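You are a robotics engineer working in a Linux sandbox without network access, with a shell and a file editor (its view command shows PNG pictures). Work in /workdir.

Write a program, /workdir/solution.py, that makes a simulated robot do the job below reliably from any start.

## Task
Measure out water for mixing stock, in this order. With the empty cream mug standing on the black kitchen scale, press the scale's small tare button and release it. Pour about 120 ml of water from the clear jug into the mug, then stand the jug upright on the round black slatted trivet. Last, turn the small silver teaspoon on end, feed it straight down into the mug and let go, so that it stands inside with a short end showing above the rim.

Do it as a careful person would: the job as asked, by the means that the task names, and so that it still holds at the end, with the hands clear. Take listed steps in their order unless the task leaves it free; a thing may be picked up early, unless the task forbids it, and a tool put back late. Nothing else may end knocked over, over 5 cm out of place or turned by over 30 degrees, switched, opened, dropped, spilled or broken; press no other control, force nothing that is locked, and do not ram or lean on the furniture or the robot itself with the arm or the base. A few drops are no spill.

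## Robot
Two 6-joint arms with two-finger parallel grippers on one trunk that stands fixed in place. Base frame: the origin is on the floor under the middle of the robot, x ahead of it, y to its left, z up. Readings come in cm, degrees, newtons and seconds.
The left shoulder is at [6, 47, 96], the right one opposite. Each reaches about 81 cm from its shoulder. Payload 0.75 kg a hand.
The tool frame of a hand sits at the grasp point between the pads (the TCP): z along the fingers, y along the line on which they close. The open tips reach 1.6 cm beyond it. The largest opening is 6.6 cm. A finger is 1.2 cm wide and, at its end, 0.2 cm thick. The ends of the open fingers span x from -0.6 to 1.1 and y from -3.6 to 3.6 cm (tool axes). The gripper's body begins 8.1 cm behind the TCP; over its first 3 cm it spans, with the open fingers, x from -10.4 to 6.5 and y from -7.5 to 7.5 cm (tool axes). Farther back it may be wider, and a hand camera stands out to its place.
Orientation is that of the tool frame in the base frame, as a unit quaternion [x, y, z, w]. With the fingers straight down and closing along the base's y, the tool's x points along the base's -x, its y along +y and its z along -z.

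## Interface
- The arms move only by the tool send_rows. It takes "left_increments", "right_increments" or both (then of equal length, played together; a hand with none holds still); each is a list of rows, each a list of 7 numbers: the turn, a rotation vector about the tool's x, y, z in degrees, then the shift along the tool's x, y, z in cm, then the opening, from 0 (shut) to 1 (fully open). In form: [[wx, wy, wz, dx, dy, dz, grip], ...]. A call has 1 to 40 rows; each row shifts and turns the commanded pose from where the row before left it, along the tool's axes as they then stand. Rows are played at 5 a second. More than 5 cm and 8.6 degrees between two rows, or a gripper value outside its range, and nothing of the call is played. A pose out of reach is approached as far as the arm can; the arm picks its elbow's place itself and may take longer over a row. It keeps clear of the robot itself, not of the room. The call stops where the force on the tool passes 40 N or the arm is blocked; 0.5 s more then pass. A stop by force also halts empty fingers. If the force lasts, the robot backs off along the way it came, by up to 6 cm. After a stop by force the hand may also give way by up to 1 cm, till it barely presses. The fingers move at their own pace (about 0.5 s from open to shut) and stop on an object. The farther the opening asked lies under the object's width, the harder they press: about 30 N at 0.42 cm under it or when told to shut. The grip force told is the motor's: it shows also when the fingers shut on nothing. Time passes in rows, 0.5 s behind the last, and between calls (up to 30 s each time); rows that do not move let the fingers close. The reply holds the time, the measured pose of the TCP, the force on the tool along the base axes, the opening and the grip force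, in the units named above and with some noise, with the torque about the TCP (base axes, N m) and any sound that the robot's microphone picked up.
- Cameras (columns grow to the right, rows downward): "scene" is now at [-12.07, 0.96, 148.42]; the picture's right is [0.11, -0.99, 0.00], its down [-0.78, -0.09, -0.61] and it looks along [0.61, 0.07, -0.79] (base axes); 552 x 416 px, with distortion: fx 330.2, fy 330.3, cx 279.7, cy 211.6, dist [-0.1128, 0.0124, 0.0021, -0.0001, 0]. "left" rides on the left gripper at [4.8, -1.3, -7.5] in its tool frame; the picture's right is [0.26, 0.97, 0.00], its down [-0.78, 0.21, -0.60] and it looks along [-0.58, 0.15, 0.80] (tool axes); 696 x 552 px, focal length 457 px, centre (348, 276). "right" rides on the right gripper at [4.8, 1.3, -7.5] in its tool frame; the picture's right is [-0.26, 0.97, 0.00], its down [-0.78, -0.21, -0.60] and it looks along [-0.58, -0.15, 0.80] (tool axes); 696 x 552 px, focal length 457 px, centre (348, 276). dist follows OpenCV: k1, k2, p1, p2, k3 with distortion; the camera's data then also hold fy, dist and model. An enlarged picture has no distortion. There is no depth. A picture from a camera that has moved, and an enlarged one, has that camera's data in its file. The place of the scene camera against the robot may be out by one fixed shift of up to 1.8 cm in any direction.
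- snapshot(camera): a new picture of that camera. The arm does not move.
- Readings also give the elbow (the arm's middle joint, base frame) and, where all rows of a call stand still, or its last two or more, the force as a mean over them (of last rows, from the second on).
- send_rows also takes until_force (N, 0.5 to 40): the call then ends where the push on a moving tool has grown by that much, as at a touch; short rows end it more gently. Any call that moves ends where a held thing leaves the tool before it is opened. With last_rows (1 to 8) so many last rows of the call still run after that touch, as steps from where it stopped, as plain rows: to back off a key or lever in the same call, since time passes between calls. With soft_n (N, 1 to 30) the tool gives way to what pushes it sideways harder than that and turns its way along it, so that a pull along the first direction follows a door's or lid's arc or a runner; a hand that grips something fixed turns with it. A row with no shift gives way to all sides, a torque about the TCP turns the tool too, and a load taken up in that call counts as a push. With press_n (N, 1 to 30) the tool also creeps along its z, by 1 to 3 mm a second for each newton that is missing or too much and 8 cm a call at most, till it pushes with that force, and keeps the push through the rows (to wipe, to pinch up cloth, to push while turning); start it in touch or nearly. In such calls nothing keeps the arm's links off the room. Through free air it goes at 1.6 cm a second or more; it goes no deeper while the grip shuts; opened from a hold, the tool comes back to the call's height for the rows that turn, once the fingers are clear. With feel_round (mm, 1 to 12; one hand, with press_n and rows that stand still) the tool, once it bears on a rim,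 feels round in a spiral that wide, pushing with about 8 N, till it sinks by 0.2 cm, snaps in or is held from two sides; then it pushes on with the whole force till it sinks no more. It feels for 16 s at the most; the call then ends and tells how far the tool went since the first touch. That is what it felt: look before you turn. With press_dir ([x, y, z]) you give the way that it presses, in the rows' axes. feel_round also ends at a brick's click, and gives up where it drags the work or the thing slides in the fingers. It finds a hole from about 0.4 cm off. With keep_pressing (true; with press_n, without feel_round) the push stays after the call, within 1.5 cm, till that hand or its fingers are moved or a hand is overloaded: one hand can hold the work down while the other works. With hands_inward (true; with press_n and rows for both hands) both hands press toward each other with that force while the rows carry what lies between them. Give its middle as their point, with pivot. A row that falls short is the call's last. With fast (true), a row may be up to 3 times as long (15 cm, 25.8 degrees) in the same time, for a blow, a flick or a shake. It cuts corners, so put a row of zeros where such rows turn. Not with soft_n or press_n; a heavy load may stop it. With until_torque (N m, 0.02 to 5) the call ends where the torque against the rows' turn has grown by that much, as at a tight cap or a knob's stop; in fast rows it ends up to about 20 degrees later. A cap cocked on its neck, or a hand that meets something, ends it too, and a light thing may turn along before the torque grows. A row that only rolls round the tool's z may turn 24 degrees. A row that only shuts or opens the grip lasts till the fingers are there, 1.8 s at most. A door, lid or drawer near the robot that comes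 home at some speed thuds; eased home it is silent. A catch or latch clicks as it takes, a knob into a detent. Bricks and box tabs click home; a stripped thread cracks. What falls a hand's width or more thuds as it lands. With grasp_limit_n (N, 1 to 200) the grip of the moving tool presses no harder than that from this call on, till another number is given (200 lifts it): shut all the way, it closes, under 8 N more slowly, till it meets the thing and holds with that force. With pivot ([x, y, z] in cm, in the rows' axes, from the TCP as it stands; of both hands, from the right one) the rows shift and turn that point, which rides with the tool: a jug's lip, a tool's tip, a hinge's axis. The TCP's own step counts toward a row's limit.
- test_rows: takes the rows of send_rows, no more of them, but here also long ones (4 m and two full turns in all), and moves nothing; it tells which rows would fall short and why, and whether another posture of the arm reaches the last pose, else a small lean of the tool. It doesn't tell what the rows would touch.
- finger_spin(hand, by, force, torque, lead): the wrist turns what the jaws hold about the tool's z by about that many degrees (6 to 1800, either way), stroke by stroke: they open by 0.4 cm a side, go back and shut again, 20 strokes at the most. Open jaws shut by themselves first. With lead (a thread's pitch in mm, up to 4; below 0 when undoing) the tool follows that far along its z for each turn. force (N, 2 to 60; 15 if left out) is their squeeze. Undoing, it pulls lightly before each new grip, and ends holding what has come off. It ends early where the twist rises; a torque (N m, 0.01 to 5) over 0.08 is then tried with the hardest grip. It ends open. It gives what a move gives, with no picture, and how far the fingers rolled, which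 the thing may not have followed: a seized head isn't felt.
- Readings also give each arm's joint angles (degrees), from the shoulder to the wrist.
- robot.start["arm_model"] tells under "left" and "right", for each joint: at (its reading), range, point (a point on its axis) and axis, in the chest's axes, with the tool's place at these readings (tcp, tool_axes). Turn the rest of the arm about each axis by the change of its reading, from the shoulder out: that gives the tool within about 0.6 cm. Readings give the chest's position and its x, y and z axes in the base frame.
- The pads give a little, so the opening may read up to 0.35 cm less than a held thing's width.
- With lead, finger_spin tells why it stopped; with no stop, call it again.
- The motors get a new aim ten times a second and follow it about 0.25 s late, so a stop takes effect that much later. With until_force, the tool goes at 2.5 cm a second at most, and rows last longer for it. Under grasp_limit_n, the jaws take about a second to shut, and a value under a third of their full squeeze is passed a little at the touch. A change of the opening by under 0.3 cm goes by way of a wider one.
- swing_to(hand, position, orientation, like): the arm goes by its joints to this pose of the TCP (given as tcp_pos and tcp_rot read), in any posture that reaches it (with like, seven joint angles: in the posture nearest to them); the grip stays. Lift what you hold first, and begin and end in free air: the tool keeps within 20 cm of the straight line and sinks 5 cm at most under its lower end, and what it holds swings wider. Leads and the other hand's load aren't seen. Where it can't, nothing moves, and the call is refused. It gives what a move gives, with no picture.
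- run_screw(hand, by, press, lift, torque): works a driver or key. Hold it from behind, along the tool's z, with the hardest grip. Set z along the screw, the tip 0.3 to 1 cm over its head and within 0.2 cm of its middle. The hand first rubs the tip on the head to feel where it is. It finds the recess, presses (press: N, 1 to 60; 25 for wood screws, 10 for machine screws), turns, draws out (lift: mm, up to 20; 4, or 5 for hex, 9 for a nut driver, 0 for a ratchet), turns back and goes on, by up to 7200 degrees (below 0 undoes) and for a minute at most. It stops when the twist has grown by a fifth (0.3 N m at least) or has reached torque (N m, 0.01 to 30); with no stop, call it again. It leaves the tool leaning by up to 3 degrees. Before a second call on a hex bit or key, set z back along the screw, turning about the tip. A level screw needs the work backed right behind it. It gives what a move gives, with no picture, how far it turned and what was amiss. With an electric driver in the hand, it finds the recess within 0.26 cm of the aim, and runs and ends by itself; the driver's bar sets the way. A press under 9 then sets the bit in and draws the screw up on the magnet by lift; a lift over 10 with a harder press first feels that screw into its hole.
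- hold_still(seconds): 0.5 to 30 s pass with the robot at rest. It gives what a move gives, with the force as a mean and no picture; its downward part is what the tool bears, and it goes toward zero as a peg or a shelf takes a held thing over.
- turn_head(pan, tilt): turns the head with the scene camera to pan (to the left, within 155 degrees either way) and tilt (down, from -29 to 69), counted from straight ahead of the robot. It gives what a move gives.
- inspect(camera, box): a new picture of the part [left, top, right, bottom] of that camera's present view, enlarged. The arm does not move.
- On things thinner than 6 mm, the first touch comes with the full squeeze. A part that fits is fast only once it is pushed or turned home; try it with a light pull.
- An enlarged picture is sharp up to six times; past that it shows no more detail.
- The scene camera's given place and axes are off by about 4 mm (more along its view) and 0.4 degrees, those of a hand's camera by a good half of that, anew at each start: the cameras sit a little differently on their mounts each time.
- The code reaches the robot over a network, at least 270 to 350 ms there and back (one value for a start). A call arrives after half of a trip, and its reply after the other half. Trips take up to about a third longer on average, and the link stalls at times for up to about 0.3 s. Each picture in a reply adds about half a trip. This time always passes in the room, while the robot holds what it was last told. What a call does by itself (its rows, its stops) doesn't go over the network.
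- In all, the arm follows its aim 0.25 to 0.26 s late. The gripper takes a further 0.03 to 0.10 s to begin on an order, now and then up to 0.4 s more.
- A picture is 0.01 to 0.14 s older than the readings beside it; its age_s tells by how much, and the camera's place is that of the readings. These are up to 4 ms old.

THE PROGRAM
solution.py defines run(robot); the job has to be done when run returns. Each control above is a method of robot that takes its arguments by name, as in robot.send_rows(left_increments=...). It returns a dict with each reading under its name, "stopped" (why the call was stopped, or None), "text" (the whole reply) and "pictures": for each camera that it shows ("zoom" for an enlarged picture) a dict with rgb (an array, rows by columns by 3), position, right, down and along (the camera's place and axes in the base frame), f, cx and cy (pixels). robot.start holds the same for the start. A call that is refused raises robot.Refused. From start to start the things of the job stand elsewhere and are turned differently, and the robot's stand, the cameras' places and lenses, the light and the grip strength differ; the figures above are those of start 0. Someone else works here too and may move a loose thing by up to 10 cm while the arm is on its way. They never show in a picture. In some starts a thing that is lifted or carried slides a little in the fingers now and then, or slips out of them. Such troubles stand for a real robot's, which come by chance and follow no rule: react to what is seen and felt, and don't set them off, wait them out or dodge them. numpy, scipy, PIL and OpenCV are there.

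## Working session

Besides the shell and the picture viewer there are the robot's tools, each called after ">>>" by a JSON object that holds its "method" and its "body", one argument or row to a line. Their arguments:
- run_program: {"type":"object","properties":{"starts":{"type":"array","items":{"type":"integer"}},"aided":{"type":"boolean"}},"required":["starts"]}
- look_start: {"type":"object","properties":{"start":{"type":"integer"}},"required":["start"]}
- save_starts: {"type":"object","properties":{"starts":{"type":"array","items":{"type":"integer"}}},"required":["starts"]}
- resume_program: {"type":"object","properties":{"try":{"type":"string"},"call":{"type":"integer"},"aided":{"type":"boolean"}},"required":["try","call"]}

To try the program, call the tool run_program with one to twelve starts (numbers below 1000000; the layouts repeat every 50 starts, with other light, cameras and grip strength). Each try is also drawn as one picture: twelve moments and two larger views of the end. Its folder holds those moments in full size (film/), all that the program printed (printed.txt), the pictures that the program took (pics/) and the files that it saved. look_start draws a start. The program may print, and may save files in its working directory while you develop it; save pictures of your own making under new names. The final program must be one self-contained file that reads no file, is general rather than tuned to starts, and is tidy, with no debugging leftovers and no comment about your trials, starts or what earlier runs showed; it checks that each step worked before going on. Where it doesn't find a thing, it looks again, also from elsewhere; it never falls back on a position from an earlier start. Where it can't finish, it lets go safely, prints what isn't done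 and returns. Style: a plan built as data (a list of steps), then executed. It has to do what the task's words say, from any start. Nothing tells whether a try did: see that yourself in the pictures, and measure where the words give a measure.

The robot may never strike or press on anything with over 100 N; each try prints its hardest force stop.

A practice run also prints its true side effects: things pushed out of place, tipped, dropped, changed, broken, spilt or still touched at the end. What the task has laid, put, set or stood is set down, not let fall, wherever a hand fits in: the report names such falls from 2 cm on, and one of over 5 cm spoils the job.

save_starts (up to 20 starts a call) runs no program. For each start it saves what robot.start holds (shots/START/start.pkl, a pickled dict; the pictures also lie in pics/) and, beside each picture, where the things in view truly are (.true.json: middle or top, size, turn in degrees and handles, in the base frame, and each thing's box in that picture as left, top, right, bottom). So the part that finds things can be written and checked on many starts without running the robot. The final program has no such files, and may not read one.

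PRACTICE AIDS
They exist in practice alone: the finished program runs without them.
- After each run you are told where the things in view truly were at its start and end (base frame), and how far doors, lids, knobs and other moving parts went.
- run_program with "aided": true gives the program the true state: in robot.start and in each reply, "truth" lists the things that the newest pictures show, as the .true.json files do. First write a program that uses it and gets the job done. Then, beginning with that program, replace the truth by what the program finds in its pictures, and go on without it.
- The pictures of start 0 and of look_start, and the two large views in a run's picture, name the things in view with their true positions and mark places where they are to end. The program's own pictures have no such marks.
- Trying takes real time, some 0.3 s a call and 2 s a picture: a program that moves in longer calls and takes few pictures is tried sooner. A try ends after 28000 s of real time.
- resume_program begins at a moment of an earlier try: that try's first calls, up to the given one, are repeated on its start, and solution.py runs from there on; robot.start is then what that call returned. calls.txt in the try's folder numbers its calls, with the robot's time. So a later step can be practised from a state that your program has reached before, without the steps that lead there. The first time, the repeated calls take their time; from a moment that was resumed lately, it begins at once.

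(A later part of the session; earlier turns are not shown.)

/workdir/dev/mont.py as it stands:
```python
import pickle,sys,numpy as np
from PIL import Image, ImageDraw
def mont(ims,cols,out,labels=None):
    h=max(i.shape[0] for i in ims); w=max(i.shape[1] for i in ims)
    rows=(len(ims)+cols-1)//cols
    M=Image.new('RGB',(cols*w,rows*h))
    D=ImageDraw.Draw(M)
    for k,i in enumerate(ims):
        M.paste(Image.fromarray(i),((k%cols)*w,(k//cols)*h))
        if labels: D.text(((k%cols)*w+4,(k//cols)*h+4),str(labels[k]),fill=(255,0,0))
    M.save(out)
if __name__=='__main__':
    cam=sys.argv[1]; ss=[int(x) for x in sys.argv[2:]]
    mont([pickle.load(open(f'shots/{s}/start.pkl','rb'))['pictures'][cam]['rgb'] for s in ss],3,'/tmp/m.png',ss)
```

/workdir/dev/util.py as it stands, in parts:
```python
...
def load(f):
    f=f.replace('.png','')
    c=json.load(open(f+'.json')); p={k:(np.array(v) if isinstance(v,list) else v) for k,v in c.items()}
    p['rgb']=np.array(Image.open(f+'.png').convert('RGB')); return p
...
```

>>> {"method": "run_program", "body": {
  "starts": [1,5,7,8,10,11,14,20,26,29,31,38],
  "aided": true
}}

```text
start 1: the program ran to its end; ended at 65 s after 40 calls; force stops 0; side effects: none; picture: runs/008_start1/film.png
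truly, at the start (base frame, cm): kitchen scale tare button middle [25.4, 0.9, 86.9], slid to -0.0 (shut 0.0, open 0.2); water jug middle [25.9, -18.6, 92.2], turned -77.0 degrees; mug middle [35.8, 4.6, 91.5], turned -90.0 degrees; trivet middle [54.0, -18.9, 85.9], turned 10.0 degrees; teaspoon middle [23.3, 24.4, 85.7], turned -61.0 degrees; mug top [35.8, 6.4, 87.5], turned -90.0 degrees; kitchen scale middle [34.0, 6.4, 85.9], turned -90.0 degrees
truly, at the end (base frame, cm): kitchen scale tare button middle [25.4, 0.9, 86.9], slid to -0.0 (shut 0.0, open 0.2); water jug middle [25.9, -18.6, 92.2], turned -77.0 degrees; mug middle [35.8, 4.6, 91.5], turned -90.0 degrees; trivet middle [54.0, -18.9, 85.9], turned 10.0 degrees; teaspoon middle [23.3, 24.4, 85.7], turned -61.0 degrees; kitchen scale middle [34.0, 6.4, 85.9], turned -90.0 degrees; heat knob middle [48.0, 40.8, 88.2], turned to -0.0 degrees (shut 0.0, open -250.0)
truly, parts that move: kitchen scale tare button slides from 0 (shut) to 2 (open) mm: -0 at the start, -0 to -0 on the way, -0 at the end; heat knob turns from 0 (shut) to -250 (open) degrees: -0 at the start, -0 to -0 on the way, -0 at the end; packet drawer slides from 0 (shut) to 330 (open) mm: 0 at the start, 0 to 0 on the way, 0 at the end
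room 22.534871948920284 [  70.83   -8.99  155.47 -102.42   51.77  143.48]

start 5: the program ran to its end; ended at 67 s after 44 calls; force stops 0; side effects: none; picture: runs/008_start5/film.png
truly, at the start (base frame, cm): kitchen scale tare button middle [35.4, 4.4, 86.9], slid to -0.0 (shut 0.0, open 0.2); water jug middle [38.4, -13.2, 92.2], turned -122.0 degrees; mug middle [45.8, 8.1, 91.5], turned -90.0 degrees; trivet middle [68.4, -20.1, 85.9], turned -88.0 degrees; teaspoon middle [44.8, 26.2, 85.7], turned 146.0 degrees; kitchen scale middle [44.0, 9.9, 85.9], turned -90.0 degrees
truly, at the end (base frame, cm): water jug middle [38.4, -13.2, 92.2], turned -122.0 degrees; mug middle [45.8, 8.1, 91.5], turned -90.0 degrees; trivet middle [68.4, -20.1, 85.9], turned -88.0 degrees; teaspoon middle [44.8, 26.2, 85.7], turned 146.0 degrees; kitchen scale middle [44.0, 9.9, 85.9], turned -90.0 degrees; heat knob middle [58.0, 40.8, 88.2], turned to -0.0 degrees (shut 0.0, open -250.0); cooking pot middle [75.0, 40.0, 97.3], turned -105.0 degrees; hot plate middle [73.6, 40.8, 88.7], turned -90.0 degrees; packet drawer middle [52.6, 9.5, 73.7], slid to 0.0 (shut 0.0, open 33.0); sausage slice middle [80.6, 45.6, 93.8], turned -43.0 degrees; tomato half middle [85.6, 21.6, 86.1]; red onion wedge middle [85.8, 25.7, 86.0], turned 148.0 degrees
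truly, parts that move: kitchen scale tare button slides from 0 (shut) to 2 (open) mm: -0 at the start, -0 to -0 on the way, -0 at the end; heat knob turns from 0 (shut) to -250 (open) degrees: -0 at the start, -0 to -0 on the way, -0 at the end; packet drawer slides from 0 (shut) to 330 (open) mm: 0 at the start, 0 to 0 on the way, 0 at the end
room 42.18544481763294 [ 68.15  20.84 111.9  -64.85  80.24 132.81]

start 7: the program ran to its end; ended at 59 s after 35 calls; force stops 0; side effects: none; picture: runs/008_start7/film.png
truly, at the start (base frame, cm): kitchen scale tare button middle [28.9, 1.5, 86.9], slid to -0.0 (shut 0.0, open 0.2); water jug middle [36.7, -21.7, 92.2], turned 85.0 degrees; mug middle [39.3, 5.2, 91.5], turned -90.0 degrees; trivet middle [58.0, -22.4, 85.9], turned 82.0 degrees; teaspoon middle [40.5, 29.7, 85.7], turned -129.0 degrees; kitchen scale middle [37.5, 7.0, 85.9], turned -90.0 degrees
truly, at the end (base frame, cm): water jug middle [36.7, -21.7, 92.2], turned 85.0 degrees; mug middle [39.3, 5.2, 91.5], turned -90.0 degrees; trivet middle [58.0, -22.4, 85.9], turned 82.0 degrees; teaspoon middle [40.5, 29.7, 85.7], turned -129.0 degrees; kitchen scale middle [37.5, 7.0, 85.9], turned -90.0 degrees; heat knob middle [58.0, 45.8, 88.2], turned to -0.0 degrees (shut 0.0, open -250.0); cooking pot middle [75.0, 45.0, 97.3], turned -105.0 degrees; hot plate middle [73.6, 45.8, 88.7], turned -90.0 degrees; packet drawer middle [52.6, 14.5, 73.7], slid to 0.0 (shut 0.0, open 33.0)
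truly, parts that move: kitchen scale tare button slides from 0 (shut) to 2 (open) mm: -0 at the start, -0 to -0 on the way, -0 at the end; heat knob turns from 0 (shut) to -250 (open) degrees: -0 at the start, -0 to -0 on the way, -0 at the end; packet drawer slides from 0 (shut) to 330 (open) mm: 0 at the start, 0 to 0 on the way, 0 at the end

start 8: the program ran to its end; ended at 64 s after 40 calls; force stops 0; side effects: none; picture: runs/008_start8/film.png
truly, at the start (base frame, cm): kitchen scale tare button middle [29.6, 1.5, 86.9], slid to -0.0 (shut 0.0, open 0.2); water jug middle [37.0, -21.6, 92.2], turned -112.0 degrees; mug middle [40.0, 5.2, 91.5], turned -90.0 degrees; trivet middle [63.0, -21.7, 85.9], turned 17.0 degrees; teaspoon middle [35.9, 23.8, 85.7], turned 6.0 degrees; kitchen scale middle [38.2, 7.0, 85.9], turned -90.0 degrees
truly, at the end (base frame, cm): kitchen scale tare button middle [29.6, 1.5, 86.9], slid to -0.0 (shut 0.0, open 0.2); water jug middle [37.0, -21.6, 92.2], turned -112.0 degrees; mug middle [40.0, 5.2, 91.5], turned -90.0 degrees; trivet middle [63.0, -21.7, 85.9], turned 17.0 degrees; teaspoon middle [35.9, 23.8, 85.7], turned 6.0 degrees; kitchen scale middle [38.2, 7.0, 85.9], turned -90.0 degrees; heat knob middle [58.0, 45.8, 88.2], turned to -0.0 degrees (shut 0.0, open -250.0); packet drawer middle [52.6, 14.5, 73.7], slid to 0.0 (shut 0.0, open 33.0)
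truly, parts that move: kitchen scale tare button slides from 0 (shut) to 2 (open) mm: -0 at the start, -0 to -0 on the way, -0 at the end; heat knob turns from 0 (shut) to -250 (open) degrees: -0 at the start, -0 to -0 on the way, -0 at the end; packet drawer slides from 0 (shut) to 330 (open) mm: 0 at the start, 0 to 0 on the way, 0 at the end
room 36.42113258736592 [ 61.84   5.51 136.78 -78.61  66.81 138.58]

start 10: the program ran to its end; ended at 67 s after 44 calls; force stops 0; side effects: none; picture: runs/008_start10/film.png
truly, at the start (base frame, cm): kitchen scale tare button middle [23.6, -3.5, 86.9], slid to -0.0 (shut 0.0, open 0.2); water jug middle [31.3, -18.6, 92.2], turned -89.0 degrees; mug middle [34.0, 0.2, 91.5], turned -90.0 degrees; trivet middle [51.7, -20.7, 85.9], turned -32.0 degrees; teaspoon middle [36.3, 34.1, 85.7], turned 176.0 degrees; kitchen scale middle [32.2, 2.0, 85.9], turned -90.0 degrees
truly, at the end (base frame, cm): kitchen scale tare button middle [23.6, -3.5, 86.9], slid to -0.0 (shut 0.0, open 0.2); water jug middle [31.3, -18.6, 92.2], turned -89.0 degrees; mug middle [34.0, 0.2, 91.5], turned -90.0 degrees; trivet middle [51.7, -20.7, 85.9], turned -32.0 degrees; teaspoon middle [36.3, 34.1, 85.7], turned 176.0 degrees; heat knob middle [53.0, 40.8, 88.2], turned to -0.0 degrees (shut 0.0, open -250.0); kitchen scale middle [32.2, 2.0, 85.9], turned -90.0 degrees; cooking pot middle [70.0, 40.0, 97.3], turned -105.0 degrees; hot plate middle [68.6, 40.8, 88.7], turned -90.0 degrees; shrimp middle [74.3, 43.5, 93.4], turned -87.0 degrees; sausage slice middle [75.6, 45.6, 93.8], turned -43.0 degrees; packet drawer middle [47.6, 9.5, 73.7], slid to 0.0 (shut 0.0, open 33.0)
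truly, parts that move: kitchen scale tare button slides from 0 (shut) to 2 (open) mm: -0 at the start, -0 to -0 on the way, -0 at the end; heat knob turns from 0 (shut) to -250 (open) degrees: -0 at the start, -0 to -0 on the way, -0 at the end; packet drawer slides from 0 (shut) to 330 (open) mm: 0 at the start, 0 to 0 on the way, 0 at the end; utensil drawer slides from 0 (shut) to 330 (open) mm: 0 at the start, 0 to 0 on the way, 0 at the end
room 30.63531774520419 [ 65.42  -2.13 147.36 -95.62  55.23 141.24]

start 11: the program ran to its end; ended at 55 s after 35 calls; force stops 0; side effects: none; picture: runs/008_start11/film.png
truly, at the start (base frame, cm): kitchen scale tare button middle [30.4, -4.3, 86.9], slid to -0.0 (shut 0.0, open 0.2); water jug middle [35.5, -20.1, 92.2], turned 37.0 degrees; mug middle [40.8, -0.6, 91.5], turned -90.0 degrees; trivet middle [59.7, -23.0, 85.9], turned 115.0 degrees; teaspoon middle [31.2, 24.8, 85.7], turned 96.0 degrees; kitchen scale middle [39.0, 1.2, 85.9], turned -90.0 degrees; heat knob middle [53.0, 30.8, 88.2], turned to -0.0 degrees (shut 0.0, open -250.0)
truly, at the end (base frame, cm): kitchen scale tare button middle [30.4, -4.3, 86.9], slid to -0.0 (shut 0.0, open 0.2); water jug middle [35.5, -20.1, 92.2], turned 37.0 degrees; mug middle [40.8, -0.6, 91.5], turned -90.0 degrees; trivet middle [59.7, -23.0, 85.9], turned 115.0 degrees; teaspoon middle [31.2, 24.8, 85.7], turned 96.0 degrees; kitchen scale middle [39.0, 1.2, 85.9], turned -90.0 degrees; heat knob middle [53.0, 30.8, 88.2], turned to -0.0 degrees (shut 0.0, open -250.0); packet drawer middle [47.6, -0.5, 73.7], slid to 0.0 (shut 0.0, open 33.0); cooking pot middle [70.0, 30.0, 97.3], turned -105.0 degrees; fork middle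 [77.5, -3.8, 86.1], turned -82.0 degrees; hot plate middle [68.6, 30.8, 88.7], turned -90.0 degrees; shrimp middle [73.2, 27.0, 94.2], turned -90.0 degrees
truly, parts that move: kitchen scale tare button slides from 0 (shut) to 2 (open) mm: -0 at the start, -0 to -0 on the way, -0 at the end; heat knob turns from 0 (shut) to -250 (open) degrees: -0 at the start, -0 to -0 on the way, -0 at the end; packet drawer slides from 0 (shut) to 330 (open) mm: 0 at the start, 0 to 0 on the way, 0 at the end

start 14: the program ran to its end; ended at 52 s after 32 calls; force stops 0; side effects: none; picture: runs/008_start14/film.png
truly, at the start (base frame, cm): kitchen scale tare button middle [30.4, 1.5, 86.9], slid to -0.0 (shut 0.0, open 0.2); water jug middle [38.2, -22.0, 92.2], turned 106.0 degrees; mug middle [40.8, 5.2, 91.5], turned -90.0 degrees; trivet middle [62.5, -0.4, 85.9], turned -101.0 degrees; teaspoon middle [29.0, 38.6, 85.7], turned 156.0 degrees; kitchen scale middle [39.0, 7.0, 85.9], turned -90.0 degrees; heat knob middle [53.0, 35.8, 88.2], turned to -0.0 degrees (shut 0.0, open -250.0)
truly, at the end (base frame, cm): kitchen scale tare button middle [30.4, 1.5, 86.9], slid to -0.0 (shut 0.0, open 0.2); water jug middle [38.2, -22.0, 92.2], turned 106.0 degrees; mug middle [40.8, 5.2, 91.5], turned -90.0 degrees; trivet middle [62.5, -0.4, 85.9], turned -101.0 degrees; teaspoon middle [31.9, 31.4, 85.7], turned 158.0 degrees; heat knob middle [53.0, 35.8, 88.2], turned to -0.0 degrees (shut 0.0, open -250.0); kitchen scale middle [39.0, 7.0, 85.9], turned -90.0 degrees; packet drawer middle [47.6, 4.5, 73.7], slid to 0.0 (shut 0.0, open 33.0); cooking pot middle [70.0, 35.0, 97.3], turned -105.0 degrees; hot plate middle [68.6, 35.8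, 88.7], turned -90.0 degrees; shrimp middle [74.3, 38.4, 93.4], turned -87.0 degrees; sausage slice middle [75.6, 40.6, 93.8], turned -43.0 degrees
truly, parts that move: kitchen scale tare button slides from 0 (shut) to 2 (open) mm: -0 at the start, -0 to -0 on the way, -0 at the end; heat knob turns from 0 (shut) to -250 (open) degrees: -0 at the start, -0 to -0 on the way, -0 at the end; packet drawer slides from 0 (shut) to 330 (open) mm: 0 at the start, 0 to 0 on the way, 0 at the end; utensil drawer slides from 0 (shut) to 330 (open) mm: 0 at the start, 0 to 0 on the way, 0 at the end

start 20: the program ran to its end; ended at 63 s after 44 calls; force stops 0; side effects: none; picture: runs/008_start20/film.png
truly, at the start (base frame, cm): water jug middle [38.1, -14.1, 92.2], turned -74.0 degrees; mug middle [40.8, 13.7, 91.5], turned -90.0 degrees; trivet middle [59.3, -13.0, 85.9], turned 178.0 degrees; teaspoon middle [28.5, 43.6, 85.7], turned 45.0 degrees; kitchen scale middle [39.0, 15.5, 85.9], turned -90.0 degrees; sponge middle [64.0, -55.0, 92.6]
truly, at the end (base frame, cm): water jug middle [38.1, -14.1, 92.2], turned -74.0 degrees; mug middle [40.8, 13.7, 91.5], turned -90.0 degrees; trivet middle [59.3, -13.0, 85.9], turned 178.0 degrees; teaspoon middle [28.5, 43.6, 85.7], turned 45.0 degrees; heat knob middle [53.0, 45.8, 88.2], turned to -0.0 degrees (shut 0.0, open -250.0); kitchen scale middle [39.0, 15.5, 85.9], turned -90.0 degrees; sponge middle [64.0, -55.0, 92.6]
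truly, parts that move: heat knob turns from 0 (shut) to -250 (open) degrees: -0 at the start, -0 to -0 on the way, -0 at the end; kitchen scale tare button slides from 0 (shut) to 2 (open) mm: -0 at the start, -0 to -0 on the way, -0 at the end; packet drawer slides from 0 (shut) to 330 (open) mm: 0 at the start, 0 to 0 on the way, 0 at the end; utensil drawer slides from 0 (shut) to 330 (open) mm: 0 at the start, 0 to 0 on the way, 0 at the end
room 28.08741503447999 [  47.78    6.36  135.52 -125.87   36.09  146.5 ]

start 26: the program ran to its end; ended at 54 s after 33 calls; force stops 0; side effects: none; picture: runs/008_start26/film.png
truly, at the start (base frame, cm): kitchen scale tare button middle [35.4, 1.9, 86.9], slid to -0.0 (shut 0.0, open 0.2); water jug middle [38.9, -24.0, 92.2], turned -43.0 degrees; mug middle [45.8, 5.6, 91.5], turned -90.0 degrees; trivet middle [66.9, -8.2, 85.9], turned 173.0 degrees; teaspoon middle [47.7, 35.5, 85.7], turned 98.0 degrees; kitchen scale middle [44.0, 7.4, 85.9], turned -90.0 degrees
truly, at the end (base frame, cm): kitchen scale tare button middle [35.4, 1.9, 86.9], slid to -0.0 (shut 0.0, open 0.2); water jug middle [38.9, -24.0, 92.2], turned -43.0 degrees; mug middle [45.8, 5.6, 91.5], turned -90.0 degrees; trivet middle [66.9, -8.2, 85.9], turned 173.0 degrees; teaspoon middle [47.7, 35.5, 85.7], turned 98.0 degrees; heat knob middle [58.0, 40.8, 88.2], turned to -0.0 degrees (shut 0.0, open -250.0); cooking pot middle [75.0, 40.0, 97.3], turned -105.0 degrees; kitchen scale middle [44.0, 7.4, 85.9], turned -90.0 degrees; hot plate middle [73.6, 40.8, 88.7], turned -90.0 degrees; sponge middle [69.0, -60.0, 92.6]; packet drawer middle [52.6, 9.5, 73.7], slid to 0.0 (shut 0.0, open 33.0); red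 onion wedge middle [85.8, 25.8, 86.0], turned 148.0 degrees; tomato half middle [85.6, 21.6, 86.1]
truly, parts that move: kitchen scale tare button slides from 0 (shut) to 2 (open) mm: -0 at the start, -0 to -0 on the way, -0 at the end; heat knob turns from 0 (shut) to -250 (open) degrees: -0 at the start, -0 to -0 on the way, -0 at the end; packet drawer slides from 0 (shut) to 330 (open) mm: 0 at the start, 0 to 0 on the way, 0 at the end; utensil drawer slides from 0 (shut) to 330 (open) mm: 0 at the start, 0 to 0 on the way, 0 at the end

start 29: the program ran to its end; ended at 64 s after 42 calls; force stops 0; side effects: none; picture: runs/008_start29/film.png
truly, at the start (base frame, cm): kitchen scale tare button middle [25.4, -3.3, 86.9], slid to -0.0 (shut 0.0, open 0.2); water jug middle [26.6, -19.1, 92.2], turned -106.0 degrees; mug middle [35.8, 0.4, 91.5], turned -90.0 degrees; trivet middle [51.5, -28.3, 85.9], turned 177.0 degrees; teaspoon middle [28.4, 20.4, 85.7], turned 106.0 degrees; kitchen scale middle [34.0, 2.2, 85.9], turned -90.0 degrees; heat knob middle [48.0, 35.8, 88.2], turned to -0.0 degrees (shut 0.0, open -250.0); cooking pot middle [65.0, 35.0, 97.3], turned -105.0 degrees; shrimp middle [62.4, 29.9, 94.2], turned -86.0 degrees; shrimp middle [65.0, 34.4, 93.6], turned -89.0 degrees; tomato piece middle [64.4, 32.5, 93.2], turned -165.0 degrees; onion piece middle [66.5, 38.1, 93.1], turned -111.0 degrees; tomato piece middle [66.9, 38.9, 93.2], turned -129.0 degrees
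truly, at the end (base frame, cm): kitchen scale tare button middle [25.4, -3.3, 86.9], slid to -0.0 (shut 0.0, open 0.2); water jug middle [26.6, -19.1, 92.2], turned -106.0 degrees; mug middle [35.8, 0.4, 91.5], turned -90.0 degrees; trivet middle [51.5, -28.3, 85.9], turned 177.0 degrees; teaspoon middle [28.4, 20.4, 85.7], turned 106.0 degrees; kitchen scale middle [34.0, 2.2, 85.9], turned -90.0 degrees; heat knob middle [48.0, 35.8, 88.2], turned to -0.0 degrees (shut 0.0, open -250.0); packet drawer middle [42.6, 4.5, 73.7], slid to 0.0 (shut 0.0, open 33.0); cooking pot middle [65.0, 35.0, 97.3], turned -105.0 degrees; hot plate middle [63.6, 35.8, 88.7], turned -90.0 degrees
truly, parts that move: kitchen scale tare button slides from 0 (shut) to 2 (open) mm: -0 at the start, -0 to -0 on the way, -0 at the end; heat knob turns from 0 (shut) to -250 (open) degrees: -0 at the start, -0 to -0 on the way, -0 at the end; packet drawer slides from 0 (shut) to 330 (open) mm: 0 at the start, 0 to 0 on the way, 0 at the end
room 31.913157894709826 [ 83.79   1.99 141.85 -67.29  75.51 143.09]

start 31: the program crashed; ended at 21 s after 16 calls; force stops 1, the hardest at 40 N; side effects: none; picture: runs/008_start31/film.png
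truly, at the start (base frame, cm): kitchen scale tare button middle [30.4, -8.3, 86.9], slid to -0.0 (shut 0.0, open 0.2); water jug middle [33.8, -35.8, 92.2], turned -23.0 degrees; mug middle [40.8, -4.6, 91.5], turned -90.0 degrees; trivet middle [61.9, -25.3, 85.9], turned 157.0 degrees; teaspoon middle [38.8, 31.8, 85.7], turned -134.0 degrees; kitchen scale middle [39.0, -2.8, 85.9], turned -90.0 degrees; heat knob middle [53.0, 30.8, 88.2], turned to -0.0 degrees (shut 0.0, open -250.0)
truly, at the end (base frame, cm): kitchen scale tare button middle [30.4, -8.3, 86.9], slid to -0.0 (shut 0.0, open 0.2); water jug middle [33.8, -35.8, 92.2], turned -23.0 degrees; mug middle [40.8, -4.6, 91.5], turned -90.0 degrees; trivet middle [61.9, -25.3, 85.9], turned 157.0 degrees; teaspoon middle [38.8, 31.8, 85.7], turned -134.0 degrees; kitchen scale middle [39.0, -2.8, 85.9], turned -90.0 degrees; packet drawer middle [47.6, -0.5, 73.7], slid to 0.0 (shut 0.0, open 33.0)
truly, parts that move: kitchen scale tare button slides from 0 (shut) to 2 (open) mm: -0 at the start, -0 to -0 on the way, -0 at the end; heat knob turns from 0 (shut) to -250 (open) degrees: -0 at the start, -0 to -0 on the way, -0 at the end; packet drawer slides from 0 (shut) to 330 (open) mm: 0 at the start, 0 to 0 on the way, 0 at the end
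Traceback (most recent call last):
  File "solution.py", line 255, in run
    L.opening=0; L.travel(shift(z=22)@T); L.settle(shift(z=7)@T,step=2.5); c.snap('left','button7',L.tool); L.settle(shift(z=2.5)@T); c.snap('left','button2',L.tool)
                                                                                                            ~~~~~~~~^^^^^^^^^^^^^^^^
  File "solution.py", line 202, in settle
    self.move(goal, step=step, swing=swing)
    ~~~~~~~~~^^^^^^^^^^^^^^^^^^^^^^^^^^^^^^
  File "solution.py", line 195, in move
    raise Trouble(f"the {self.side} arm was stopped: {stopped}")
<run_path>.Trouble: the left arm was stopped: stopped in row 3 (left hand): the force on the tool passed its limit at 40 N (the readings are from after the stop); the commanded pose is now the measured one

start 38: the program ran to its end; ended at 69 s after 41 calls; force stops 0; side effects: none; picture: runs/008_start38/film.png
truly, at the start (base frame, cm): kitchen scale tare button middle [35.4, 4.0, 86.9], slid to -0.0 (shut 0.0, open 0.2); water jug middle [36.0, -14.1, 92.2], turned -64.0 degrees; mug middle [45.8, 7.7, 91.5], turned -90.0 degrees; trivet middle [64.3, -12.5, 85.9], turned -72.0 degrees; teaspoon middle [48.1, 37.2, 85.7], turned -156.0 degrees; kitchen scale middle [44.0, 9.5, 85.9], turned -90.0 degrees
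truly, at the end (base frame, cm): kitchen scale tare button middle [35.4, 4.0, 86.9], slid to -0.0 (shut 0.0, open 0.2); water jug middle [36.0, -14.1, 92.2], turned -64.0 degrees; mug middle [45.8, 7.7, 91.5], turned -90.0 degrees; trivet middle [64.3, -12.5, 85.9], turned -72.0 degrees; teaspoon middle [52.2, 45.6, 85.7], turned -159.0 degrees; heat knob middle [58.0, 40.8, 88.2], turned to -0.0 degrees (shut 0.0, open -250.0); cooking pot middle [75.0, 40.0, 97.3], turned -105.0 degrees; hot plate middle [73.6, 40.8, 88.7], turned -90.0 degrees; sausage slice middle [80.6, 45.6, 93.8], turned -43.0 degrees; kitchen scale middle [44.0, 9.5, 85.9], turned -90.0 degrees; red onion wedge middle [85.8, 25.7, 86.0], turned 148.0 degrees; packet drawer middle [52.6, 9.5, 73.7], slid to 0.0 (shut 0.0, open 33.0); tomato half middle [85.6, 21.6, 86.1]
truly, parts that move: kitchen scale tare button slides from 0 (shut) to 2 (open) mm: -0 at the start, -0 to -0 on the way, -0 at the end; heat knob turns from 0 (shut) to -250 (open) degrees: -0 at the start, -0 to -0 on the way, -0 at the end; packet drawer slides from 0 (shut) to 330 (open) mm: 0 at the start, 0 to 0 on the way, 0 at the end; utensil drawer slides from 0 (shut) to 330 (open) mm: 0 at the start, 0 to 0 on the way, 0 at the end
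room 16.561513110841815 [  44.25    4.42  138.38 -146.57   31.02  158.44]
```

```bash
cd /workdir; cat > dev/ds.py <<'E'
import pickle,glob,sys,numpy as np
sys.path.insert(0,'/workdir/dev')
from mont import mont
import cv2
def sets(pat='008'): return {int(f.split('start')[1].split('/')[0]):pickle.load(open(f,'rb')) for f in sorted(glob.glob(f'/workdir/runs/{pat}_start*/data.pkl'))}
def show(ims,cols=4,sc=1,labels=None,out='/tmp/m.png'):
    mont([cv2.resize(i,None,fx=sc,fy=sc,interpolation=cv2.INTER_AREA) if sc!=1 else i for i in ims],cols,out,labels)
E
python3 - <<'E'
import sys; sys.path.insert(0,'dev')
from ds import *
D=sets(); ks=sorted(D)
from PIL import Image
show([D[k]['jug']['pic']['rgb'] for k in ks]+[np.array(Image.open('runs/008_start31/film/11_21s.png').convert('RGB'))],4,0.85,ks+[31],'/tmp/m1.png')
ims=[D[k][l]['pic']['rgb'] for l in ('button7','button2','spoon10','spoon4','pinch6') for k in (1,5,20,29,38)]
show(ims,5,0.55)
E
```

```text
(no output)
```

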